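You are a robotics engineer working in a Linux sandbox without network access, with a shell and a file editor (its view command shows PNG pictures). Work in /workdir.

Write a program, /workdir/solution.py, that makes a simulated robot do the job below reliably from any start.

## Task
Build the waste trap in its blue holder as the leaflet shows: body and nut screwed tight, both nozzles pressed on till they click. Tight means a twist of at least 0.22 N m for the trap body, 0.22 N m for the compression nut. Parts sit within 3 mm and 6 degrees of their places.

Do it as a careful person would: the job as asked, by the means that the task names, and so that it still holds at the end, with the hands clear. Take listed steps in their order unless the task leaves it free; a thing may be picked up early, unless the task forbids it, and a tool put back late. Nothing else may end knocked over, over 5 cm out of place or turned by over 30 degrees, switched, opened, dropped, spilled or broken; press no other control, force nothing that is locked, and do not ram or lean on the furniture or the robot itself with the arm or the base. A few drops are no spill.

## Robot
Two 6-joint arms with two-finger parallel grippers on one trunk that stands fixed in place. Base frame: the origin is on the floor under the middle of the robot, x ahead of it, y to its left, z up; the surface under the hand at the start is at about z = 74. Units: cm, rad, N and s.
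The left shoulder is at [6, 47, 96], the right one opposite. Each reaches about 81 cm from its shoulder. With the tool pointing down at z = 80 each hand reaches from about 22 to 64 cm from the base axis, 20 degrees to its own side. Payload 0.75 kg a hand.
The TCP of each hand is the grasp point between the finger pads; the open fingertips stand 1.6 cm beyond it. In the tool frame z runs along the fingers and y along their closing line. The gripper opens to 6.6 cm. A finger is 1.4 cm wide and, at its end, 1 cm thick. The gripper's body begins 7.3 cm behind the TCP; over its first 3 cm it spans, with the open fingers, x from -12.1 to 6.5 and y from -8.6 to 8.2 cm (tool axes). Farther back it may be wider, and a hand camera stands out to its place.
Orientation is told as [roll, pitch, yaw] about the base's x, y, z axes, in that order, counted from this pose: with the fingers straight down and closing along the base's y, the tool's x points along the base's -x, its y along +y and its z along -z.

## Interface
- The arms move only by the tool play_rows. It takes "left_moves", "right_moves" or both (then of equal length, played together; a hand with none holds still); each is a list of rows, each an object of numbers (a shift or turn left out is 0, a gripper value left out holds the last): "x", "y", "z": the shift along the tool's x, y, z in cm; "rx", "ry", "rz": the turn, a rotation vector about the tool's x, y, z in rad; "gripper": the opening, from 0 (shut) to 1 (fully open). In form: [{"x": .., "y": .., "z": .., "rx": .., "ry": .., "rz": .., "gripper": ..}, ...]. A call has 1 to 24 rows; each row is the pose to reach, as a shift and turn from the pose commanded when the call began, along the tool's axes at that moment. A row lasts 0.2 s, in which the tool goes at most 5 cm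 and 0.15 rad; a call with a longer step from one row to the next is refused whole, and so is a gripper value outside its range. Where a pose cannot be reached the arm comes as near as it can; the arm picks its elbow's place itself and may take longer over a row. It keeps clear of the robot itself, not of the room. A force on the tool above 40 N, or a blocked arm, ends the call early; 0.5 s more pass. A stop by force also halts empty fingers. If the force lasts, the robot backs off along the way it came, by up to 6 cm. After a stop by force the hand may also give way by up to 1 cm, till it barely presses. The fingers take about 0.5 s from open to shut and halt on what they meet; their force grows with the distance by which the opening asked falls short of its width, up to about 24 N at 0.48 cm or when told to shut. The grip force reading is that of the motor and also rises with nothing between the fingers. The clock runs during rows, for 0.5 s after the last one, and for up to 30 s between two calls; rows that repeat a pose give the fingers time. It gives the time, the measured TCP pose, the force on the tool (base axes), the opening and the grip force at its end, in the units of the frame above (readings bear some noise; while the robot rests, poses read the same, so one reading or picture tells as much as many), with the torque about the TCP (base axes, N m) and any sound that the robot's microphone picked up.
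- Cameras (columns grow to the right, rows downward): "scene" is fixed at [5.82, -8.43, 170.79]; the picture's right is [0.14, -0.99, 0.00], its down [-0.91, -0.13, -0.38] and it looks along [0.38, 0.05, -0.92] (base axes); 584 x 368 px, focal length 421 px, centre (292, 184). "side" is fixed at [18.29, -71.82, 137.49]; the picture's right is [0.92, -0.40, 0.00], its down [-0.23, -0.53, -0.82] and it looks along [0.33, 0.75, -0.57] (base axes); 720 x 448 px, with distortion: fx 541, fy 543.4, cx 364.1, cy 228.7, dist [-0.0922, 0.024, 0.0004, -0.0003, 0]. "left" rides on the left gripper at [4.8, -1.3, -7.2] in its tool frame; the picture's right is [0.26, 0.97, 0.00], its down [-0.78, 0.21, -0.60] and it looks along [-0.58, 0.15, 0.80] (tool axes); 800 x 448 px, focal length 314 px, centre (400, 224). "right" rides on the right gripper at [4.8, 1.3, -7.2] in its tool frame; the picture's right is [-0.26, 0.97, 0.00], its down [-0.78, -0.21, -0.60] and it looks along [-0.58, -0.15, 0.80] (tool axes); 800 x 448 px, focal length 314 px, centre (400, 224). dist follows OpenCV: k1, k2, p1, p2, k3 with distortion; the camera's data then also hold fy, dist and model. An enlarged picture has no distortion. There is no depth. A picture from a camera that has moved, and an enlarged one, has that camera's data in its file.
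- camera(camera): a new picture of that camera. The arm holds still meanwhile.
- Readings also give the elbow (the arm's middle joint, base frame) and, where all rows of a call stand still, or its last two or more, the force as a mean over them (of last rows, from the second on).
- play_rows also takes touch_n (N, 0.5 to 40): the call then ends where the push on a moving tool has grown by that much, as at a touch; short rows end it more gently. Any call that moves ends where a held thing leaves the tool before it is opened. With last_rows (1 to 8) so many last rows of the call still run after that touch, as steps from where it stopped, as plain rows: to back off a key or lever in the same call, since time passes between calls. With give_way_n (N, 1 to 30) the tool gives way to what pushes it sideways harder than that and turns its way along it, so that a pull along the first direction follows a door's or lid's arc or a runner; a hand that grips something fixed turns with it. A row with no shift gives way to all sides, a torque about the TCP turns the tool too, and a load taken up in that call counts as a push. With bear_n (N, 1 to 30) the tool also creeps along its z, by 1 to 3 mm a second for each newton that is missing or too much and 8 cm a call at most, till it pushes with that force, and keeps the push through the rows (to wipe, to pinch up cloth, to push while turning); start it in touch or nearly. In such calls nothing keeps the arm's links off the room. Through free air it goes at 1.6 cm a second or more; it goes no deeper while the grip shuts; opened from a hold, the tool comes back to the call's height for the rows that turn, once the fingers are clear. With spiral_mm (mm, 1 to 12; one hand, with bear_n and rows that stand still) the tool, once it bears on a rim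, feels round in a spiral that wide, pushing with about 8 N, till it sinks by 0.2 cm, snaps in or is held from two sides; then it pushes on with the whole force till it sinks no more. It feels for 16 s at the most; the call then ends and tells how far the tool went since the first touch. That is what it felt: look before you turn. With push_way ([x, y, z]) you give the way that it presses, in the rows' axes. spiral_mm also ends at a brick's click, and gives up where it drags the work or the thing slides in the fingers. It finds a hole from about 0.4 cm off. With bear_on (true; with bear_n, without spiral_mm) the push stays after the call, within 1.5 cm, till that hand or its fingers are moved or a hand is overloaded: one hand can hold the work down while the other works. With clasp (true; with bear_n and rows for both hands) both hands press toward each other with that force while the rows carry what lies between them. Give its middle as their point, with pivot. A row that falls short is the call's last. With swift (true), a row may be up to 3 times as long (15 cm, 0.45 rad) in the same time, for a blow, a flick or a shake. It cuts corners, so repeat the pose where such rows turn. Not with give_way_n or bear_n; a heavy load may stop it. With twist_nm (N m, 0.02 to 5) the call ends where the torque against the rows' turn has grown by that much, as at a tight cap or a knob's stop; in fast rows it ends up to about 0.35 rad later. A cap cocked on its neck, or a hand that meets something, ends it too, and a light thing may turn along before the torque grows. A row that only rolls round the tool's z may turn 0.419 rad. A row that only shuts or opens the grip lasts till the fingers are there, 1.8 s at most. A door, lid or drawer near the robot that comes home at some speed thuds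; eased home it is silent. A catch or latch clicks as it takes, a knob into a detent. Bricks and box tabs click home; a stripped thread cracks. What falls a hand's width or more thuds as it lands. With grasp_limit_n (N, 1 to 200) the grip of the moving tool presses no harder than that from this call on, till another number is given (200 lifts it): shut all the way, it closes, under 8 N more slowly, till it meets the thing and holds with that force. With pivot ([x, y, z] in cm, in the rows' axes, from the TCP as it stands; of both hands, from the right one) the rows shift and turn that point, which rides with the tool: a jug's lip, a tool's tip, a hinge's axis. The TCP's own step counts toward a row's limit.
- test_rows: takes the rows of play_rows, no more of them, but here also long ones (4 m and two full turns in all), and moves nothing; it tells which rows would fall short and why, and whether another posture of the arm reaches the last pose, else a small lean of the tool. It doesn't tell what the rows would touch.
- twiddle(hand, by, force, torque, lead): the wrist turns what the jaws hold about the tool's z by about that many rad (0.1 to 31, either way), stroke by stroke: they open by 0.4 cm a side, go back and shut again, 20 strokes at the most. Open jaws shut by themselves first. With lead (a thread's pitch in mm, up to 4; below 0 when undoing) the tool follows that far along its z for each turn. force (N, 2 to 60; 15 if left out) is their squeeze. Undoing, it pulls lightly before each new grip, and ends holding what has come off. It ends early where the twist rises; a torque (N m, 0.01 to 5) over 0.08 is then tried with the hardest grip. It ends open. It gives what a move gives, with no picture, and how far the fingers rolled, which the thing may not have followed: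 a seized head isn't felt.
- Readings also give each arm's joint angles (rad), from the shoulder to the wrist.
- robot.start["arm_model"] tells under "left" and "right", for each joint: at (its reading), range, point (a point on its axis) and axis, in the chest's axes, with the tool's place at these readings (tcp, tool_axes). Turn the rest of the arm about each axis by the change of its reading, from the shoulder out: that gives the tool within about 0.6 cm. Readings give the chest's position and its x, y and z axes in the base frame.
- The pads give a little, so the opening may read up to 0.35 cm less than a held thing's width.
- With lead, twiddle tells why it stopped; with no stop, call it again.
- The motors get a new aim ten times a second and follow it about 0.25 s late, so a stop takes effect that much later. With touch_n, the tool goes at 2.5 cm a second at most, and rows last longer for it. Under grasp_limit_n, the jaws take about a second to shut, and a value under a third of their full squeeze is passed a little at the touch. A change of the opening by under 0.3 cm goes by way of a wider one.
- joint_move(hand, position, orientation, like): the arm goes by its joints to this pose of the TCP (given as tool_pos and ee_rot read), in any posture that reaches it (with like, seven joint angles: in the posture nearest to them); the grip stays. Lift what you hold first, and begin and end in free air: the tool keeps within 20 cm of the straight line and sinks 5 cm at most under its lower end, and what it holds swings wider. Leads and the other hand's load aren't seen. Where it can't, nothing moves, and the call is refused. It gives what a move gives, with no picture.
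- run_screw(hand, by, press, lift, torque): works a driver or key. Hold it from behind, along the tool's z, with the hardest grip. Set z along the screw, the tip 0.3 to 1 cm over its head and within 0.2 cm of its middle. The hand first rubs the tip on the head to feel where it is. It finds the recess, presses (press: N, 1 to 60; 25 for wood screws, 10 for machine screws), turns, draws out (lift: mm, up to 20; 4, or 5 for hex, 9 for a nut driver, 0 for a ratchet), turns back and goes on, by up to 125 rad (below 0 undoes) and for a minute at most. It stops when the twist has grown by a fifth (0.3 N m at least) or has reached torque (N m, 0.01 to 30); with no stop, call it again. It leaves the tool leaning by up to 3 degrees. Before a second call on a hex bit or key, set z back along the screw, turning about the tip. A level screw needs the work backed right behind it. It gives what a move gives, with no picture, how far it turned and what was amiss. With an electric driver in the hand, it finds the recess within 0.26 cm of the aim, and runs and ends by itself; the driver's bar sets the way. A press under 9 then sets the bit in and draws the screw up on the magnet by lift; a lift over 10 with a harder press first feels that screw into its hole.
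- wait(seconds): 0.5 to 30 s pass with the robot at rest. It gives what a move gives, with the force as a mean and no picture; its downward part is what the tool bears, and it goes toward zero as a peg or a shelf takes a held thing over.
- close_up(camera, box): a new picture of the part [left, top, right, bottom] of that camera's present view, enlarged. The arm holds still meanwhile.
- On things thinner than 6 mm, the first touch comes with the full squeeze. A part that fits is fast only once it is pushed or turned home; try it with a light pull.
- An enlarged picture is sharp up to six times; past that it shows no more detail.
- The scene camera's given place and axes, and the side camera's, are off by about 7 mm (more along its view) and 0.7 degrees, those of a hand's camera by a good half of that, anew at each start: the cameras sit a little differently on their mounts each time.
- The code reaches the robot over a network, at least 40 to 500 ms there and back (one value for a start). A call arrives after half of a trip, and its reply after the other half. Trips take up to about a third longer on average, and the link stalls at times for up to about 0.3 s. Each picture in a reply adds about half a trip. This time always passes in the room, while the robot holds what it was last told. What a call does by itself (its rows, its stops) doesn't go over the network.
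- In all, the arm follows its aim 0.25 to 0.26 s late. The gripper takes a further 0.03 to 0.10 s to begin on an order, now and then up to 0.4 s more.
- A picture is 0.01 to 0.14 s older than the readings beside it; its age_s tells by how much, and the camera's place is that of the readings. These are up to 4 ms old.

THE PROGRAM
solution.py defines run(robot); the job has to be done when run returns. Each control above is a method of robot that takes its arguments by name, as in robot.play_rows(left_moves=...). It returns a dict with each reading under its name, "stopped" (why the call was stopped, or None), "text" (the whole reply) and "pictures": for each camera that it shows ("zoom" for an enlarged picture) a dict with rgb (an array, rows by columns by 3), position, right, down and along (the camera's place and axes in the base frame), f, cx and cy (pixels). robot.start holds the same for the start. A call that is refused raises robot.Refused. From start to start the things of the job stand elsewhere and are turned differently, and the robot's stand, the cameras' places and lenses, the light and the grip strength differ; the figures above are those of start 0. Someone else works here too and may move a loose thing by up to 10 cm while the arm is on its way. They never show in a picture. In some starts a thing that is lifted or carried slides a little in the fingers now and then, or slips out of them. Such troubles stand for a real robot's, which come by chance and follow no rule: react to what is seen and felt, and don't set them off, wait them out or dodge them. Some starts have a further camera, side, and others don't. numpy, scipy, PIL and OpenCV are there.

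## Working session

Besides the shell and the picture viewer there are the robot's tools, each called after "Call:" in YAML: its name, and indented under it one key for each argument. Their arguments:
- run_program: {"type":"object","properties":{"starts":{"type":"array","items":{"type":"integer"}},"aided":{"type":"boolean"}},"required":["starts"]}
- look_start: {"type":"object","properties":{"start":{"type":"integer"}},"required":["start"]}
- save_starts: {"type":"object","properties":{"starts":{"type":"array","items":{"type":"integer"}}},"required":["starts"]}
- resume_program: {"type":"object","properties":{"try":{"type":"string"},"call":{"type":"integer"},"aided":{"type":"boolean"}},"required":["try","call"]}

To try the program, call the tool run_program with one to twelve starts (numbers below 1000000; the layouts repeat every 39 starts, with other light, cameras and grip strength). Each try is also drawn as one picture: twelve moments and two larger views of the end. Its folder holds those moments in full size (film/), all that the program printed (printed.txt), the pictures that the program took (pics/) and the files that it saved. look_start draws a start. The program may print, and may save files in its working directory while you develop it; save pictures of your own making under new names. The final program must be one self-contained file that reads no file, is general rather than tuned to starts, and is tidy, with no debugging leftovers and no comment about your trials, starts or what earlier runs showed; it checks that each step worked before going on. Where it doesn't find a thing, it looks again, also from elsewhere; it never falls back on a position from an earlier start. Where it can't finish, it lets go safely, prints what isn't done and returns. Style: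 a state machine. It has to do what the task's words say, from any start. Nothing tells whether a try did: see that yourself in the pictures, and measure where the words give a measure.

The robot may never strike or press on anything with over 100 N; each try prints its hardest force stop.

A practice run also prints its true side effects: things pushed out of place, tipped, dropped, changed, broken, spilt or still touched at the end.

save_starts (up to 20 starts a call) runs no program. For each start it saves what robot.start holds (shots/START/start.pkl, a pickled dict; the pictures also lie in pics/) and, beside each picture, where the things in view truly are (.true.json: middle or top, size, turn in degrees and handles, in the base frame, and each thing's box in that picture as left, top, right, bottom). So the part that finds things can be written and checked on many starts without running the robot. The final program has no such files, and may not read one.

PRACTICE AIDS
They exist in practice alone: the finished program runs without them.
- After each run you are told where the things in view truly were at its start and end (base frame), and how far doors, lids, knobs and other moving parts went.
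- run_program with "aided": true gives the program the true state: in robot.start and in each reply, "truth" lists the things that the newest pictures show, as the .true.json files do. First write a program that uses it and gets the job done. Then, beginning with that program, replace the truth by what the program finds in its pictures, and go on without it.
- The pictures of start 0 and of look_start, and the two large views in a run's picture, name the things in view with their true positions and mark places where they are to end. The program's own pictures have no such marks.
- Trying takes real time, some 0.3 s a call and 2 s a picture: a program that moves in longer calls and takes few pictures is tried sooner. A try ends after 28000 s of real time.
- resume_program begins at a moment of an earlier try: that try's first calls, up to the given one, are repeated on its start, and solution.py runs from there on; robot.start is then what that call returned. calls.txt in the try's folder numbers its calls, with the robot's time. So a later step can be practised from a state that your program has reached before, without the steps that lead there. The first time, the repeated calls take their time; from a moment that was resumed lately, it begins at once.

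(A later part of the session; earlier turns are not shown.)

```bash
cd /workdir/dev; cat pa_job.py
```

```text
# ---------------------------------------------------------------- the job

class Step:
    """A part's place on its base, by the heights of its foot there.

    It meets the first rim at entry, the hand takes it down to rest, and it ends at seat.
    It may go in at any of the yaws, which are counted from the holder."""

    def __init__(self, name, base, entry, rest, seat=None, aside=0.0, yaws=TURNS, push=0.6, fastening=None):
        self.name, self.base, self.aside, self.yaws, self.push = name, base, aside, yaws, push
        self.entry, self.rest, self.seat, self.fastening = entry, rest, rest if seat is None else seat, fastening


THREAD_PITCH, THREAD_ANGLE, TIGHT = 0.31, 15.83, 0.38
ACROSS = -np.pi / 2
PIPE = Step("pipe", "body", 8.55, 4.0, yaws=(ACROSS, -ACROSS), push=1.0)
STEPS = (
    Step("bottom", "holder", 2.82, 1.2, yaws=TURNS[::4], push=1.0),
    Step("catcher", "bottom", 5.6, 2.1),
    Step("seal", "bottom", 5.6, 4.0),
    Step("body", "bottom", 5.6, 5.28, 4.5, yaws=(ACROSS + THREAD_ANGLE,), fastening="thread"),
    Step("cone", "body", 7.8, 7.62, 7.42),
    Step("nut", "body", 8.25, 7.32, 6.47, fastening="thread"),
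    PIPE,
    Step("valve", "pipe", 9.5, 8.0, aside=4.8),
    Step("valve", "pipe", 9.5, 8.0, aside=-4.8),
    Step("nozzle", "pipe", 10.8, 8.55, aside=4.8, fastening="click"),
    Step("nozzle", "pipe", 10.8, 8.55, aside=-4.8, fastening="click"),
    Step("washer", "pipe", 11.5, 11.05, 10.77),
)
SEEN, PATIENCE = 0.2, 10


class Job:
    """The state machine. Each state does its piece of work, checks it, and returns the next state."""

    def __init__(self, robot):
        self.robot = robot
        self.arms = [Arm(robot, side) for side in ("left", "right")]
        self.room = Room(robot, self.arms)
        self.steps, self.setbacks, self.detours, self.fastened, self.squared = list(STEPS), 0, 0, False, 0
        self.way = self.part = self.arm = None

    def run(self, state):
        while state is not None:
            try:
                state = state()
            except (Trouble, self.robot.Refused) as trouble:
                print(f"Setback: {trouble}")
                self.setbacks += 1
                state = self.recover if self.setbacks < PATIENCE + 4 else self.report

    # -------- where things are

    @property
    def step(self):
        return self.steps[0]

    @property
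    def base(self):
        return self.room.named(self.step.base)[0]

    def place(self, height, yaw):
        """The pose of the present step's part with its foot at that height on its base."""
        return self.base.T @ pose((self.step.aside, 0, height), rot_z(yaw - heading(self.base.T)))

    def seating(self, part):
        """A part's pose, counted from the base's foot on the axis of the present step's seat."""
        return pose((-self.step.aside, 0, 0)) @ inverse(self.base.T) @ part.T

    def height(self):
        return self.seating(self.part)[2, 3]

    def entered(self, part):
        """Whether a part is at least in the mouth of the present step's seat."""
        T = self.seating(part)
        return (part.name == self.step.name and np.linalg.norm(T[:2, 3]) < 0.8 and lean(T) < 0.35
                and self.step.seat - 0.6 < T[2, 3] < self.step.entry + 0.15)

    def skew(self, step, part):
        """By how much a part is turned from the nearest of a step's yaws."""
        return min(wrap(heading(part.T) - heading(self.room.holder.T) - np.array(step.yaws)), key=abs)

    def aim(self, height, turn=0.0, aside=(0, 0)):
        """The tool pose that holds the part over its seat, with its foot at that height on its base."""
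        return shifted(self.place(height, heading(self.way.goal) + turn), (*aside, 0)) @ inverse(self.part.local)

    def nearest_arm(self, point):
        return min(self.arms, key=lambda arm: np.linalg.norm(point - arm.linkage.shoulder))

    # -------- planning

    def planner(self, thing, others=None):
        return Planner(self.arms, self.room.holder, thing, self.room.obstacles(thing) if others is None else others)

    def put_aside(self, thing, *shunned):
        return best_of(self.planner(thing).stagings(self.nearest_arm(self.base.middle).linkage.shoulder, *shunned))

    def make_room(self):
        """The transfer that takes a part away which the body's outlet would hit, or the grown trap box in."""
        room, levels = self.room, {"holder": 0.0}
        swept = [Thing("body", self.place(self.step.seat, yaw)) for yaw in TURNS]
        grown = room.obstacles(*room.spare())
        for step in STEPS:
            for thing in room.loose(step.name) if step.name != "body" else ():
                if np.linalg.norm(thing.middle - self.base.middle) < 20:
                    limit = 0 if gap(thing, swept) > 0.8 else np.inf
                    later = self.planner(thing, grown).picks[0][0] - limit
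                    if later < AWKWARD - DETOUR and (way := self.put_aside(thing)).score > later + DETOUR:
                        return way
            levels[step.name] = levels[step.base] + step.seat
            grown.append(Thing(step.name, room.holder.T @ pose(R=rot_z(ACROSS)) @ pose((step.aside, 0, levels[step.name]))))
        return None

    def unblock(self, thing, goals, shoulder):
        """The transfer that takes a part away which is in the way of the hand at a thing."""
        room = self.room
        free = self.planner(thing, room.obstacles(*room.spare())).plan(goals, shoulder)
        blockers = [other for other in room.spare() if free.arm and other is not thing and
                    pick_ease(free.arm, thing, free.hold, [other]) < pick_ease(free.arm, thing, free.hold, []) - 1]
        way = best_of(self.put_aside(other, thing.middle) for other in blockers)
        way.score = min(way.score, free.score) - DETOUR
        return way

    def plan(self):
        """Finds the next transfer: the part to its seat, or first it or another one to a free spot."""
        step, things, turn = self.step, self.room.loose(self.step.name), heading(self.room.holder.T)
        goals = [(0.0, self.place(step.rest, turn + yaw)) for yaw in step.yaws]
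        shoulder, may_detour = self.nearest_arm(goals[0][1][:3, 3]).linkage.shoulder, self.detours < 6
        if entered := [thing for thing in things if self.entered(thing)]:
            skew = self.skew(step, entered[0]) if step.name in ("bottom", "pipe") else 0.0
            way = self.planner(entered[0]).direct([(0.0, self.place(step.rest, heading(entered[0].T) - skew))])
        elif not (way := step.name == "body" and may_detour and self.make_room()):
            planners = [self.planner(thing) for thing in things]
            way = best_of(planner.direct(goals) for planner in planners)
            if way.score < AWKWARD and may_detour:
                way = best_of(planner.plan(goals, shoulder) for planner in planners)
            if way.score < AWKWARD - DETOUR and may_detour:
                way = best_of([way] + [self.unblock(thing, goals, shoulder) for thing in things])
        if not np.isfinite(way.score):
            raise Trouble(f"there is no way to grip the {step.name}")
        self.way, self.part, self.arm = way, way.thing, way.arm

    # -------- pieces of work that several states share

    def travel(self, arm, T=None):
        """Takes a hand to a pose, or home, clear of everything. The other hand goes home first."""
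        for mover in sorted(self.arms, key=lambda other: other is arm):
            q = mover.joints(T) if mover is arm and T is not None else mover.home
            if q is None or not mover.linkage.allows(q):
                raise Trouble("a place is out of reach")
            if np.abs(q - mover.q).max() > (0.1 if q is mover.home else 0.0):
                stops = route(mover, q, self.room.obstacles(mover.held))
                if stops is None:
                    raise Trouble("there is no clear way")
                for stop in stops:
                    mover.sweep(stop)

    def sight(self, *doubt):
        """Looks at the resting part, and tells whether it is as known. If not, notes what the picture shows."""
        part, room = self.part, self.room
        part.doubt(*doubt)
        view = room.look(self.arm, part)
        merit = room.pin(view, part)
        if merit < 0.35 or not part.sure and not self.entered(part):
            reach = 2 if merit > SEEN else 13
            others = [thing for thing in room.in_sight() if thing is not part]
            score, found = find(view, part.name, part.middle[:2] - reach, part.middle[:2] + reach, room.without(part))
            if score > FOUND and agreement(view, found, others + [found]) > merit + 0.08:
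                room.things[room.things.index(part)], found.sure = found, True
                return False
        if merit < SEEN:
            room.things.remove(part)
        part.sure = True
        return merit >= SEEN

    def feel(self, *loosened):
        """Looks how the part sits in the fingers."""
        self.part.loosen(self.arm.tool.T @ pose(PINCH), [0.15, 0.05, 0.15, 0.01, 0.04, 0.04])
        if self.room.pin(self.room.look(self.arm, self.part, *loosened), self.part) < 0.15:
            raise Trouble(f"the {self.part.name} doesn't show between the fingers")

    def grip(self, width):
        """Shuts the fingers on the part, which centres and squares it between the pads."""
        arm, part = self.arm, self.part
        arm.stay(0.0)
        if abs(arm.opening + 0.1 - width) > 0.35:
            raise Trouble(f"the fingers haven't got the {part.name} as they should")
        part.hang(arm.tool)
        arm.held, arm.held_width, part.built = part, width, False
        axis = part.local[:3, 2]
        middle = carry(part.local, UP * carry(inverse(part.local), PINCH))
        square = swing(axis, axis * [1, 0, 1])
        part.local = pose(middle * [1, 0, 1] - square @ middle, square) @ part.local

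    def let_go(self, parent=None):
        """Takes the push off and opens the fingers a little."""
        arm = self.arm
        arm.play([arm.q], touching=True)
        self.part.hang(parent)
        arm.held = None
        arm.stay(min(arm.held_width + 0.8, OPEN))

    def over_tips(self, T):
        """How far the part's top stands above the fingertips at the tool pose T."""
        return carry(self.part.T, self.part.solid.corners)[:, 2].max() - carry(T, 1.6 * UP)[2]

    def withdraw(self):
        arm = self.arm
        arm.move(shifted(arm.tool.T, (self.over_tips(arm.tool.T) + 2.5) * away(arm.tool.T)), 0.7)
        arm.stay(OPEN)

    # -------- the states

    def survey(self):
        """Finds the things with the scene camera, and ties both hands to them."""
        room = self.room
        for arm in self.arms:
            arm.sweep(arm.home)
        room.holder, room.things = None, []
        view = room.overview()
        room.revise(view)
        for arm in self.arms:
            side = np.sign(arm.linkage.shoulder[1])
            aside = side * (24 - 4 * (self.setbacks % 3)) - room.holder.T[1, 3] / 2
            arm.sweep(arm.joints(self.lookout(arm, aside)))
        room.calibrate(view)
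        return self.choose

    def lookout(self, arm, aside):
        point = self.room.holder.T[:3, 3] + (-12, aside, 28)
        return pose(point, hand_axes(arm.linkage.bearing(point), 0.33))

    def search(self):
        """Looks over the bench anew; for a part that is still missing, also with the hands' cameras."""
        room = self.room
        self.travel(self.arms[0])
        room.revise(room.overview())
        for aside in (20, 4, -4, -20):
            if not room.loose(self.step.name):
                arm = self.arms[aside < 0]
                self.travel(arm, self.lookout(arm, aside))
                room.search(room.look(arm), self.step.name)
        if not room.loose(self.step.name):
            raise Trouble(f"the {self.step.name} is nowhere to be seen")
        return self.choose

    def choose(self):
        """Decides what to take next, and how."""
        if not self.steps or self.setbacks >= PATIENCE:
            return self.finish
        if not (things := self.room.loose(self.step.name)):
            return self.search
        if self.step.name == "bottom":
            self.study(things[0])
        self.plan()
        return self.fetch

    def study(self, bottom):
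        """Finds from the side how the hexagon under the trap bottom is turned."""
        room, arm = self.room, self.nearest_arm(bottom.middle)
        for turn in (0, 0.5, -0.5, 1.0, -1.0):
            R = hand_axes(arm.linkage.bearing(bottom.middle) + turn, 0.55)
            T = pose(bottom.middle - 10 * R[:, 2], R)
            if lean(bottom.T) < 0.3 and ease(arm, shifted(T, -2 * UP), OPEN, room.obstacles(), 4 * UP) > -0.8:
                self.travel(arm, T)
                bottom.doubt(0.5, 0.05, 0.02, 0.01)
                view = room.look(arm, bottom)
                bottom.local = bottom.local @ pose(R=rot_z(hexagon_turn(view, bottom, room.in_sight())))
                return

    def fetch(self):
        """Comes down on the part, looking twice on the way, and lifts it."""
        arm, part, hold = self.arm, self.part, self.way.hold
        others, back = self.room.obstacles(part), away(part.T @ hold.T)
        planned, turn = pick_ease(arm, part, hold, others), 0.02 if part.name == "bottom" else 0.1
        if ease(arm, shifted(part.T @ hold.T, 5 * back), OPEN, others, 0 * UP) < -1.0:
            arm.stay(hold.wide)
        self.travel(arm, shifted(part.T @ hold.T, 5 * back))
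        if not self.sight(0.5, 0.05, 0.05, turn) or pick_ease(arm, part, hold, others) < planned - 0.7:
            return self.rethink()
        arm.move(shifted(part.T @ hold.T, (self.over_tips(part.T @ hold.T) + 1) * back), 1.0, opening=hold.wide)
        if not self.sight(0.2, 0.03, 0.03, turn / 2):
            return self.rethink()
        arm.failed_grips.append(part.T @ hold.T)
        arm.move(part.T @ hold.T, 0.5)
        arm.settle(part.T @ hold.T, PINCH, 0.12, 0.12, 4)
        if np.linalg.norm(arm.miss(part.T @ hold.T, PINCH)) > 0.5:
            raise Trouble(f"the fingers don't get round the {part.name}")
        self.grip(hold.width)
        if self.entered(part):
            arm.move(self.aim(self.height()), 0.3, touching=True)
            return self.insert
        arm.move(shifted(arm.tool.T, 2.8 * UP), 0.7)
        self.feel()
        arm.failed_grips.pop()
        return self.set_down if self.way.detour else self.hover

    def rethink(self):
        self.setbacks += 0.5
        self.arm.stay(OPEN if self.arm.opening > OPEN - 0.3 else None)
        return self.choose

    def set_down(self):
        """Puts the part on a free spot of the table."""
        arm, part = self.arm, self.part
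        self.detours += 1
        self.travel(arm, shifted(self.way.goal, 3 * UP) @ inverse(part.local))
        self.feel()
        arm.move(shifted(self.way.goal, 0.6 * UP) @ inverse(part.local), 0.7)
        for depth in (0.15, 0.3, 0.45, 0.6):
            arm.move(shifted(self.way.goal, -depth * UP) @ inverse(part.local), 0.25, touching=True)
            if part.T[2, 3] < self.way.goal[2, 3] + 0.08:
                break
        self.let_go()
        self.withdraw()
        part.local = settled(part.name, part.T)
        self.sight(0.3, 0.05, 0.03, 0.1)
        return self.choose

    def hover(self):
        """Brings the part over its seat, and measures both in one picture."""
        arm, bottom = self.arm, self.room.named("bottom")[0]
        self.travel(arm, self.aim(self.step.entry + 3.0))
        for height in (1.0, 0.6):
            loosened = [thing for thing in (bottom, self.base) if thing.built]
            for thing in loosened:
                thing.doubt(*((0.1, 0.01, 0.006) if thing is bottom else (0.03, 0.01, 0.004)), 0.04)
            self.feel(*loosened)
            arm.move(self.aim(self.step.entry + height), 0.6)
        arm.settle(self.aim(self.step.entry + 0.6), self.part.local[:3, 3], 0.06, 0.3, 3)
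        return self.insert

    def insert(self):
        """Works the part down to its rest with small twists, and circles where it sticks."""
        arm, step, stalls = self.arm, self.step, 0
        arm.clicked = False
        while stalls < 5:
            before = self.height()
            low = max(min(before, step.entry + 0.2) - step.push * (1 + 0.15 * stalls), step.rest - 0.4)
            turn, radius = min(0.05 + 0.08 * stalls, 0.25), 0.08 * max(stalls - 1, 0)
            path = [arm.joints(self.aim(before + (low - before) * min(phase / np.pi, 1), turn * np.sin(phase),
                                        radius * np.array([np.cos(phase), np.sin(phase)])))
                    for phase in np.arange(1, 13) * np.pi / 6]
            arm.play([q for q in path if q is not None and np.abs(q - arm.q).max() < 0.6], touching=True)
            if self.height() < step.rest + 0.12 or step.fastening == "click" and arm.clicked:
                break
            stalls = stalls + 1 if self.height() > before - 0.15 else 0
        else:
            self.feel()
            if self.height() > step.entry - 0.25:
                arm.move(shifted(arm.tool.T, 2 * UP), 0.6)
                self.setbacks += 1
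                return self.hover if self.setbacks < PATIENCE else self.recover
        return self.press if step.fastening == "click" else self.release

    def press(self):
        """Presses harder and harder till the part clicks."""
        arm = self.arm
        for depth in (0.5, 1.0, 1.5, 2.0, 2.5):
            if not (self.fastened or arm.clicked):
                arm.move(self.aim(self.height() - depth), 0.2, touching=True)
        self.fastened = self.fastened or arm.clicked
        return self.release

    def release(self):
        self.let_go(self.base)
        self.withdraw()
        return self.check

    def check(self):
        """Looks whether the part sits as it should. If not, it is taken in hand again."""
        room, step, part, base = self.room, self.step, self.part, self.base
        part.local = pose((step.aside, 0, np.clip(part.local[2, 3], step.seat, step.entry)), rot_z(heading(part.local)))
        part.doubt(0.1, 0.3, 0.02, 0.1)
        base.doubt(0.03, 0.01, 0.004, 0.06)
        if room.pin(room.look(self.arm, part, *[base] * base.built), part) < SEEN:
            room.things.remove(part)
            self.fastened = False
            raise Trouble(f"the {part.name} isn't at its place")
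        threaded = step.fastening == "thread" and not self.fastened
        part.built = (self.entered(part) and self.height() < (step.rest if threaded else step.seat) + 0.25
                      and lean(self.seating(part)) < 0.1 and (self.fastened or step.fastening != "click"))
        if not part.built:
            print(f"Setback: the {part.name} isn't home yet")
            self.setbacks += 1
            return self.choose
        return self.screw if threaded else self.advance

    def advance(self):
        """Goes on to the next step. Before the last, a pipe that the work has turned is squared again."""
        self.steps.pop(0)
        self.setbacks, self.detours, self.fastened = 0, 0, False
        for arm in self.arms:
            arm.failed_grips.clear()
        if len(self.steps) == 1 and self.squared < 2 and abs(self.skew(PIPE, self.base)) > 0.06:
            self.base.built, self.squared = False, self.squared + 1
            self.steps.insert(0, PIPE)
        return self.choose

    def coaxial(self, roll, rise=0.0):
        """The tool pose that grips the part along its axis with the last joint at that angle."""
        T = self.part.T @ pose(UP * (GRIPS[self.part.name][1] + 1.6 + rise), DOWN)
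        if (q := self.arm.joints(T)) is None:
            raise Trouble("the thread is out of reach")
        return self.arm.true(np.r_[q[:5], roll])

    def wind(self, angle, rate):
        """Turns the last joint clockwise and follows the thread down. Tells whether the twist rose."""
        arm, count = self.arm, int(abs(angle) / rate) + 1
        change = arm.joints(shifted(arm.tool.T, -UP * THREAD_PITCH * angle / (2 * np.pi))) - arm.q
        change[5] = -arm.linkage.sense * angle
        commands = [arm.q + arm.lead + change * k / count for k in range(1, count + 1)]
        return not arm.command(commands, twist_nm=0.12 if angle > 0 else 1.0) or arm.torque > 0.2

    def tighten(self):
        """Adds torque in small steps, and tells whether it has come up to tight."""
        arm = self.arm
        for _ in range(8):
            if arm.torque < TIGHT:
                arm.command([arm.q + arm.lead - arm.linkage.sense * 0.018 * np.eye(6)[5]] * 2)
        return arm.torque >= TIGHT

    def screw(self):
        """Turns the part down its thread stroke by stroke, slowly near the end, till it is tight."""
        step, part = self.step, self.part
        arm = self.arm = self.nearest_arm(part.middle)
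        sense, turned = -arm.linkage.sense, 0.0
        self.travel(arm, self.coaxial(-2.6 * sense, self.over_tips(self.coaxial(0)) + 0.7))
        for _ in range(7):
            part.doubt(0.05, 0.15, 0.01, 0.2)
            self.room.look(arm, part)
            left = (self.height() - step.seat) / THREAD_PITCH * 2 * np.pi
            brisk = max(min(left, THREAD_ANGLE - turned) - 1.5, left - 4)
            arm.settle(self.coaxial(-2.6 * sense), (0, 0, 0), 0.1, 0.2, 4)
            self.grip(GRIPS[part.name][0])
            arm.move(shifted(arm.tool.T, -0.3 * UP), touching=True)
            while (done := sense * arm.q[5] + 2.6) < 5.1:
                pace = (min(brisk - done, 4.5), 0.2) if brisk - done > 0.5 else (0.8, 0.035)
                if self.wind(min(pace[0], 5.4 - done), pace[1]) and self.tighten():
                    if left - done < 9:
                        self.fastened = True
                        return self.release
                    self.wind(-sense * arm.q[5] - 2.8, 0.1)
                    raise Trouble(f"the {part.name} binds on its thread")
            turned += done
            self.let_go(self.base)
            arm.stay(OPEN)
            part.local, part.built = pose(UP * part.local[2, 3], rot_z(heading(part.local))), True
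            arm.move(self.coaxial(arm.q[5], 0.8), 0.5)
            arm.sweep(np.r_[arm.q[:5], -2.6 * sense])
        raise Trouble(f"the {part.name} doesn't get tight")

    def recover(self):
        """Frees the hand after a setback."""
        arm, room = self.arm, self.room
        if arm is None:
            return self.survey if self.setbacks < PATIENCE else self.report
        if arm.held and self.entered(arm.held):
            return self.release
        if arm.held and arm.opening < 0.5 * arm.held_width:
            room.things.remove(arm.held)
            arm.held = None
        if arm.held:
            arm.move(shifted(arm.tool.T, 2 * UP), 0.8)
            planner = Planner(self.arms, room.holder, arm.held, room.obstacles(arm.held), [(0.0, arm, self.way.hold)])
            self.way = best_of(planner.stagings(arm.linkage.shoulder))
            return self.set_down if self.way.arm else self.report
        arm.stay(min(arm.opening + 1.5, OPEN))
        arm.move(shifted(arm.tool.T, 4 * away(arm.tool.T)), 0.8)
        arm.stay(OPEN)
        return self.search if self.setbacks < PATIENCE else self.finish

    def finish(self):
        self.travel(self.arms[0])
        return self.report

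    def report(self):
        print("Not done: " + ", ".join(step.name for step in self.steps) if self.steps else "The trap is built.")


def run(robot):
    job = Job(robot)
    job.run(job.survey)
```

```bash
cd /workdir/dev; cat devhook.py mk.sh rt.py exp1.py ed.py br.sh lg.sh pt.sh
```

```text
# ================================================================ DEV ONLY
import pickle, time, os, sys, traceback
NAME={'trap bottom':'bottom','crumb catcher':'catcher','large seal':'seal','cone washer':'cone','inlet pipe':'pipe','check valve':'valve','inlet washer':'washer','trap body':'body','compression nut':'nut','hose nozzle':'nozzle','parts board':'board'}
np.set_printoptions(precision=2,suppress=True,linewidth=200)
JOB=[None]
class Proxy:
    def __init__(s,robot): s.robot=robot; s.n=0; s.start=robot.start; s.Refused=robot.Refused; s.truth=robot.start.get('truth'); s.t=0
    def __getstate__(s): return dict(n=s.n,start=dict(s.start,pictures={k:dict(p,rgb=np.zeros(p['rgb'].shape[:2]+(0,))) for k,p in s.start['pictures'].items()}),truth=None,t=s.t)
    def __getattr__(s,k):
        if k.startswith('__') or k=='robot': raise AttributeError(k)
        def call(**kw):
            r=getattr(s.robot,k)(**kw); s.n+=1; s.t=r.get('time',s.t)
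            if r.get('truth'): s.truth=r['truth']
            if k not in('camera','close_up'):
                lines=[l for l in r['text'].split('\n') if not l.startswith(('left','right','chest','time','stopped','stops so far'))]
                if lines or r['stopped']: log(f'   ! [{s.n}] {(r["stopped"] or "").split("; the commanded")[0]} | '+' '.join(lines)[:300])
            return r
        return call
def log(*a):
    with open('log.txt','a') as f: __builtins__['print'](*a,file=f) if isinstance(__builtins__,dict) else __builtins__.print(*a,file=f)
def print(*a): log('>>',*a); sys.stdout.write(' '.join(map(str,a))+'\n')
def draw(view,room,tag,spacing=5.0):
    im=np.clip(view.rgb[:,:,::-1],0,255).astype(np.uint8).copy()
    for t in room:
        o=Outline(view,t,room,spacing)
        for p in o.pixels:
            q=p.round().astype(int); im[q[1],q[0]]=(0,255,255) if hasattr(t,'name') else (255,0,255)
    cv2.imwrite(f'v_{tag}.jpg',im,[cv2.IMWRITE_JPEG_QUALITY,90])
def tw(x): return f'{x[:3]} {np.degrees(x[3:]).round(1)}'
def wrapped(cls,name):
    def deco(f):
        old=getattr(cls,name); g=lambda self,*a,**k: f(old,self,*a,**k); g.__name__=name; setattr(cls,name,g)
    return deco
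@wrapped(Room,'look')
def _(old,self,arm,*a):
    f0,l0=arm.faults.copy(),arm.local_fault.copy(); before={t:t.local for t in self.things}
    view=old(self,arm,*a); d=twist(inverse(arm.model(arm.q,f0)@untwist(l0))@arm.tool.T)
    draw(view,self.in_sight(),f'{self.robot.n:03d}')
    mv={t:twist(inverse(before[t])@t.local) for t in self.things}
    log(f'  . look {self.robot.n} {arm.side[0]} {tw(d)}', ' '.join(f'{t.name}{tw(m)}' for t,m in mv.items() if np.linalg.norm(m[:3])>.12 or np.linalg.norm(m[3:5])>.02))
    return view
@wrapped(Room,'pin')
def _(old,self,view,t):
    T=t.T; a=agreement(view,t,self.in_sight()); m=old(self,view,t)
    if m!=a: draw(view,self.in_sight(),f'{self.robot.n:03d}')
    log(f'  {"." if m==a and m>.3 else "?"} pin {t.name} {a:.2f}'+(f' -> {m:.2f} moved {t.T[:3,3]-T[:3,3]} lean {np.degrees(lean(T)):.0f}->{np.degrees(lean(t.T)):.0f}' if m!=a else ''))
    return m
@wrapped(Room,'search')
def _(old,self,view,name,*a):
    t=old(self,view,name,*a)
    if t is None or JOB[0].arm is not None or lean(t.T)>.2: log(f'  search {name}:',t and f'{t.middle} lean {np.degrees(lean(t.T)):.0f}')
    return t
@wrapped(Room,'revise')
def _(old,self,view):
    old(self,view); draw(view,self.things,f'{self.robot.n:03d}',4)
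def where():
    j=JOB[0]; T=j.seating(j.part); a=j.arm
    return f'{T[:3,3]} lean {np.degrees(lean(T)):.1f} yaw {np.degrees(heading(j.part.T)):.0f} F {a.force.round()} op {a.opening}'
def truth():
    j=JOB[0]
    if j.robot.truth: log('  . truth',' '.join(f"{NAME[u['name']]} {np.round(np.array(u['centre'][:2])-j.room.holder.T[:2,3],1)} {u['foot_top_z'][0]} t{u['tilt']} y{u['yaw']:.0f};" for u in j.robot.truth if u['name'] in NAME and np.linalg.norm(u['centre'][:2]-j.room.holder.T[:2,3])<6 and u['centre'][2]>76))
@wrapped(Arm,'play')
def _(old,self,path,*a,**k):
    r=old(self,path,*a,**k)
    if k.get('touching') and len(path)>1 and JOB[0].steps: log('  . touch',where())
    return r
@wrapped(Job,'grip')
def _(old,self,w):
    miss=self.arm.miss(self.part.T@self.way.hold.T,PINCH)
    try: old(self,w)
    finally: log(f'  . grip {self.arm.opening} of {w}',miss)
@wrapped(Job,'wind')
def _(old,self,angle,rate):
    q=self.arm.q[5]; r=old(self,angle,rate); log(f'  . wind {angle:.2f} got {abs(self.arm.q[5]-q):.2f} M {self.arm.torque:.2f}',where()); return r
@wrapped(Job,'tighten')
def _(old,self):
    q=self.arm.q[5]; r=old(self); log(f'  tighten {r} by {abs(self.arm.q[5]-q):.3f} M {self.arm.torque:.2f}',where()); return r
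def state(name):
    @wrapped(Job,name)
    def _(old,self):
        log(f'{name} [{self.robot.n}] t={self.robot.t:.0f}', self.step.name if self.steps else '')
        if name in('choose','screw') and self.setbacks==0: save(self,name)
        t0=time.process_time(); step=self.steps and self.step; r=old(self)
        if name=='choose' and r==self.fetch:
            w=self.way; log(f'  plan {w.arm.side} score {w.score:.2f} pitch {np.degrees(w.hold.pitch):.0f} detour {w.detour} from {w.thing.middle} lean {np.degrees(lean(w.thing.T)):.0f} {w.thing.name} to {w.goal[:3,3]} lean {np.degrees(lean(w.goal)):.0f} cpu {time.process_time()-t0:.1f}')
        if name=='check':
            T=self.part.local; log(f'  seated {self.part.built} {step.name} {T[:3,3]-[step.aside,0,0]} lean {np.degrees(lean(T)):.1f} yaw {np.degrees(heading(self.part.T)):.0f} (seat {step.seat})'); truth()
        if name in('hover','insert','press'): log('  . after',where())
        return r
for _n in 'survey search choose fetch set_down hover insert press release check screw recover finish'.split(): state(_n)
class Saver(pickle.Pickler):
    def persistent_id(s,o):
        if isinstance(o,type) and globals().get(o.__name__) is o and o.__module__==__name__: return ('g',o.__name__)
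        if isinstance(o,Solid):
            for k,v in list(SHAPES.items())+list(FINGERS.items()):
                if v is o: return ('s',k)
        if isinstance(o,Step):
            for k,v in enumerate(STEPS):
                if v is o: return ('t',k)
        if isinstance(o,View): return ('n',0)
class Loader(pickle.Unpickler):
    def persistent_load(s,p): return {'g':lambda k:globals()[k],'s':lambda k:{**SHAPES,**FINGERS}[k],'t':lambda k:STEPS[k],'n':lambda k:None}[p[0]](p[1])
def save(job,tag):
    for a in job.arms: a.reply={k:v for k,v in a.reply.items() if k!='pictures'}
    with open(f'ck_{job.robot.n:03d}_{tag}.pkl','wb') as f: Saver(f).dump(job)
def compare(job):
    for u in job.robot.truth or ():
        if u['name'] in NAME:
            ts=job.room.named(NAME[u['name']])
            if not ts: log('  MISSING',u['name'],u['centre']); continue
            t=min(ts,key=lambda t:np.linalg.norm(t.middle-u['centre'])); e=t.middle-u['centre']; dl=np.degrees(lean(t.T))-u['tilt']
            log('  '+('BAD' if np.linalg.norm(e)>1.0 or abs(dl)>20 else '.'),t.name,e.round(1),f'lean {np.degrees(lean(t.T)):.0f} true {u["tilt"]}')
def surveyed(robot):
    job=JOB[0]=Job(Proxy(robot)); job.robot.truth=None; seen={}
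    old=job.room.calibrate
    def cal(view):
        views=old(view); [draw(v,job.room.in_sight(),f'cal{i}') for i,v in enumerate(views)]; return views
    job.room.calibrate=cal
    job.survey(); del job.room.calibrate; job.robot.truth=robot.camera(camera='scene').get('truth'); compare(job); log('missing',job.room.missing()); save(job,'choose')
def run(robot):
    try:
        if RESUME=='survey': return surveyed(robot)
        if RESUME:
            job=Loader(open(RESUME,'rb')).load(); job.robot.robot=robot; job.robot.Refused=robot.Refused; first=RESUME.rsplit('_',1)[1][:-4]
        else: job,first=Job(Proxy(robot)),'survey'
        JOB[0]=job; job.run(getattr(job,first))
    except Exception: log(traceback.format_exc())
RESUME=None
#!/bin/bash
# mk.sh final | mk.sh [checkpoint]
cd /workdir/dev; cat p[0-9a-z]_*.py > lib.py
if [ "$1" = final ]; then cp lib.py ../solution.py; else cat lib.py devhook.py > ../solution.py; [ -n "$1" ] && echo "RESUME='$1'" >> ../solution.py; fi
python3 -c "import ast;ast.parse(open('/workdir/solution.py').read())"
import sys; sys.argv=sys.argv[:1]+sys.argv[1:]
exec(open('/workdir/dev/plantest.py').read().split("def load(")[0])
np.set_printoptions(precision=2,suppress=True,linewidth=200)
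def ck(run,s,n):
    f=[f for f in sorted(glob.glob(f'/workdir/runs/{run}_start{s}/ck_*choose.pkl')) if int(f.split('ck_')[1][:3])<=n][-1]
    return Loader(open(f,'rb')).load()
def put(arm,q): arm.q=q; arm.tool.local=arm.true(q)
def case(run,s,n):
    j=ck(run,s,n); j.plan(); w=j.way; a=w.arm; p=w.thing
    print(s,n,p.name,a.side,'pitch',np.degrees(w.hold.pitch).round(),'score',round(w.score,2))
    T=p.T@w.hold.T; goal=a.joints(shifted(T,5*away(T)))
    t=time.time(); r=route(a,goal,j.room.obstacles()); print('  fetch',r and len(r),f'{time.time()-t:.1f}s',a.q,goal, arm_clearance(a,a.q,j.room.obstacles(),3),arm_clearance(a,goal,j.room.obstacles(),3))
    put(a,a.joints(T)); p.hang(a.tool); a.held=p; a.opening=w.hold.width; put(a,a.joints(shifted(T,2.8*UP)))
    goal=a.joints(j.aim(j.step.entry+3.0)); ob=j.room.obstacles(p)
    if goal is None: print('  out of reach'); return j
    t=time.time(); r=route(a,goal,ob); print('  hover',r and len(r),f'{time.time()-t:.1f}s',a.q,goal,arm_clearance(a,a.q,ob,3),arm_clearance(a,goal,ob,3))
    return j,a,goal,ob
if __name__=='__main__':
    for s,n in [(83,230),(80,364),(85,420),(86,390),(88,351),(90,422),(79,458),(78,391)]: case('024',s,n)

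import pickle
def run(robot):
    arms=[Arm(robot,s) for s in ('left','right')]; data=[]
    for a in arms: a.sweep(a.home)
    dice=np.random.default_rng(int(abs(robot.start['left_tool_pos'][0])*100))
    for a in arms:
        old=a.command
        def command(c,*x,a=a,old=old,**k):
            q0=a.q; r=old(c,*x,**k); data.append(dict(kind='cmd',side=a.side,q0=q0,c=np.array(c),q=a.q,F=a.force,M=a.moment,sense=a.linkage.sense)); return r
        a.command=command
        n=0
        while n<5:
            p=np.array([dice.uniform(35,48),np.sign(a.linkage.shoulder[1])*dice.uniform(-8,18),dice.uniform(94,97)])
            T=pose(p,hand_axes(a.linkage.bearing(p)+dice.uniform(-1,1),dice.choice([0.1,0.1,0.35,0.7])))
            qs=[a.joints(shifted(T,h*UP)) for h in (0,4.5)]
            if any(q is None or not a.linkage.allows(q,.04) for q in qs): continue
            n+=1
            a.sweep(qs[1]); a.move(shifted(T,3*UP),0.6); trim=np.zeros(6); foot=inverse(T)@np.r_[p-2.5*UP,1]; foot=foot[:3]
            for k in range(6):
                miss=a.miss(T,foot)
                if k: trim=trim+a.wrist_turn(-0.8*miss[:2],foot)
                q=a.joints(shifted(T,(miss[2]-0.5)*UP))+trim
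                a.play([(a.q+q)/2,q,q],touching=True)
                data.append(dict(kind='stroke',side=a.side,n=n,k=k,before=miss,after=a.miss(T,foot),q=a.q,goal=q))
            a.move(shifted(T,4*UP),0.8)
        a.sweep(a.home)
    pickle.dump(data,open('data.pkl','wb'))
def sub(f,*pairs):
    f='/workdir/dev/'+f; s=open(f).read()
    for a,b in zip(pairs[::2],pairs[1::2]):
        assert a in s,(f,a)
        s=s.replace(a,b)
    open(f,'w').write(s)
#!/bin/bash
# brief: only notable lines with the preceding state line
for s in "${@:2}"; do echo "== $s"; awk '/^[a-z_]+ \[[0-9]+\]/{st=$1 $2 $4; next} /^>>|^  \? |seated False|detour True|^  search|Traceback|Error|^   ! .*stopped in.*(force|left the|block)/{l=st" "$0; gsub(/ +/," ",l); k=$0; if(k!=last) print substr(l,1,170); last=k}' /workdir/runs/$1_start$s/log.txt; done
#!/bin/bash
# lg.sh RUN START FROM TO [all]
f=/workdir/runs/$1_start$2/log.txt
awk -v a=$3 -v b=$4 '/^[a-z_]+ \[[0-9]+\]/{n=substr($2,2)+0} n>=a&&n<=b' $f | { if [ -z "$5" ]; then grep -v '^  \. '; else grep -v '^  \. truth'; fi; } | cut -c1-${W:-190}
cd /workdir; (python3 dev/plantest.py 39 40 41 43 44 45 > /tmp/a.txt 2>&1 &  python3 dev/plantest.py 48 50 51 54 59 62 > /tmp/b.txt 2>&1; wait); cat /tmp/a.txt /tmp/b.txt
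```

View /workdir/start0/pics/000_side.png

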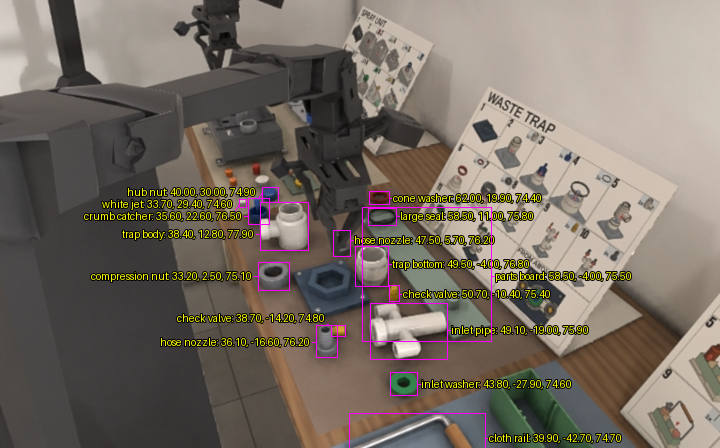

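```bash
cd /workdir/dev; cat plantest.py; ls /workdir/runs | tail -40; ls /workdir/runs/024_start81 | head -80
```

```text
import sys,json,glob,pickle,time,os
src=open('/workdir/dev/lib.py').read(); hook=open('/workdir/dev/devhook.py').read()
hook=hook[:hook.index("@wrapped(Room,'look')")]+hook[hook.index('class Saver'):hook.index('def save(')]
exec(src+hook); del print
np.set_printoptions(precision=1,suppress=True,linewidth=200)
def load(s,run='023'):
    job=Loader(open(sorted(glob.glob(f'/workdir/runs/{run}_start{s}/ck_*choose.pkl'))[0],'rb')).load()
    new=Job.__new__(Job); r=type('R',(),{})(); r.start=pickle.load(open(f'/workdir/shots/{s%39}/start.pkl','rb')); new.__init__(r)
    for a,b in zip(new.arms,job.arms): a.faults=b.faults; a.q=a.home; a.tool.local=a.true(a.q)
    new.room.holder=job.room.holder; new.room.things=job.room.things
    for t in new.room.things: t.__dict__={**Thing(t.name,t.local).__dict__,**t.__dict__}
    for t in new.room.things:
        if t.name=='valve' and lean(t.T)>2.5: t.local=resting('valve',t.middle,np.eye(3))
        if t.name=='pipe' and t.T[2,3]>76 and lean(t.T)<.2: t.local=shifted(t.T,UP*(74.78-t.T[2,3]))
    return new
def through(job,only=None):
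    out=''
    while job.steps:
        job.study=lambda *b:None; t0=time.time()
        if only and job.step.name not in only: job.part=job.room.loose(job.step.name)[0]; job.way=Transfer(0,goal=job.place(job.step.seat,np.pi/2))
        else:
          try: job.plan()
          except Trouble as e: out+=f' !!{job.step.name} NO PLAN'; job.part=job.room.loose(job.step.name)[0]; job.way=Transfer(0,goal=job.place(job.step.seat,np.pi/2))
          else:
            w=job.way; out+=f" {w.thing.name[:3]}{('>' if lean(w.goal)<.6 else '~') if w.detour else ''}{w.arm.side[0]}{np.degrees(w.hold.pitch):.0f}"+(f'({w.score:.1f})' if w.score<-1 else '')+(f'[{time.time()-t0:.0f}s]' if time.time()-t0>6 else '')
        p=job.part
        if job.way.detour: p.local=settled(p.name,job.way.goal); job.detours+=1; continue
        p.local=job.place(job.step.seat,-np.pi/2 if p.name=='body' else heading(job.way.goal)); p.hang(job.base); p.built=True; job.steps.pop(0); job.detours=0
    return out
if not hasattr(Job,'plan'): Job.plan=Job.choose
if __name__=='__main__':
    for s in map(int,sys.argv[1:]): print(s,through(load(s),os.environ.get('ONLY')),flush=True)
016_start3
017_start19
017_start3
018_start19
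019_start19
019_start3
019_start4
020_start18
020_start3
021_start3
022_start13
022_start18
023_start39
023_start40
023_start41
023_start43
023_start44
023_start45
023_start48
023_start50
023_start51
023_start54
023_start59
023_start62
024_start101
024_start78
024_start79
024_start80
024_start81
024_start83
024_start85
024_start86
024_start87
024_start88
024_start90
024_start93
025_start79
025_start80
025_start85
025_start88
calls.txt
ck_011_choose.pkl
ck_038_choose.pkl
ck_066_choose.pkl
ck_096_choose.pkl
ck_119_screw.pkl
ck_171_choose.pkl
ck_196_choose.pkl
ck_219_screw.pkl
ck_266_choose.pkl
ck_292_choose.pkl
ck_316_choose.pkl
ck_350_choose.pkl
ck_381_choose.pkl
ck_408_choose.pkl
ck_421_choose.pkl
ck_446_choose.pkl
film
film.png
log.txt
pics
printed.txt
solution.py
v_007.jpg
v_014.jpg
v_016.jpg
v_018.jpg
v_022.jpg
v_025.jpg
v_027.jpg
v_038.jpg
v_041.jpg
v_043.jpg
v_047.jpg
v_050.jpg
v_052.jpg
v_066.jpg
v_069.jpg
v_071.jpg
v_079.jpg
v_082.jpg
v_084.jpg
v_096.jpg
v_101.jpg
v_103.jpg
v_107.jpg
v_110.jpg
v_112.jpg
v_119.jpg
v_123.jpg
v_139.jpg
v_155.jpg
v_171.jpg
v_174.jpg
v_176.jpg
v_180.jpg
v_183.jpg
v_185.jpg
v_196.jpg
v_200.jpg
v_202.jpg
v_206.jpg
v_210.jpg
v_212.jpg
v_219.jpg
v_222.jpg
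v_235.jpg
v_248.jpg
v_266.jpg
v_269.jpg
v_271.jpg
v_276.jpg
v_279.jpg
v_281.jpg
v_292.jpg
v_295.jpg
v_297.jpg
v_301.jpg
v_305.jpg
v_307.jpg
```

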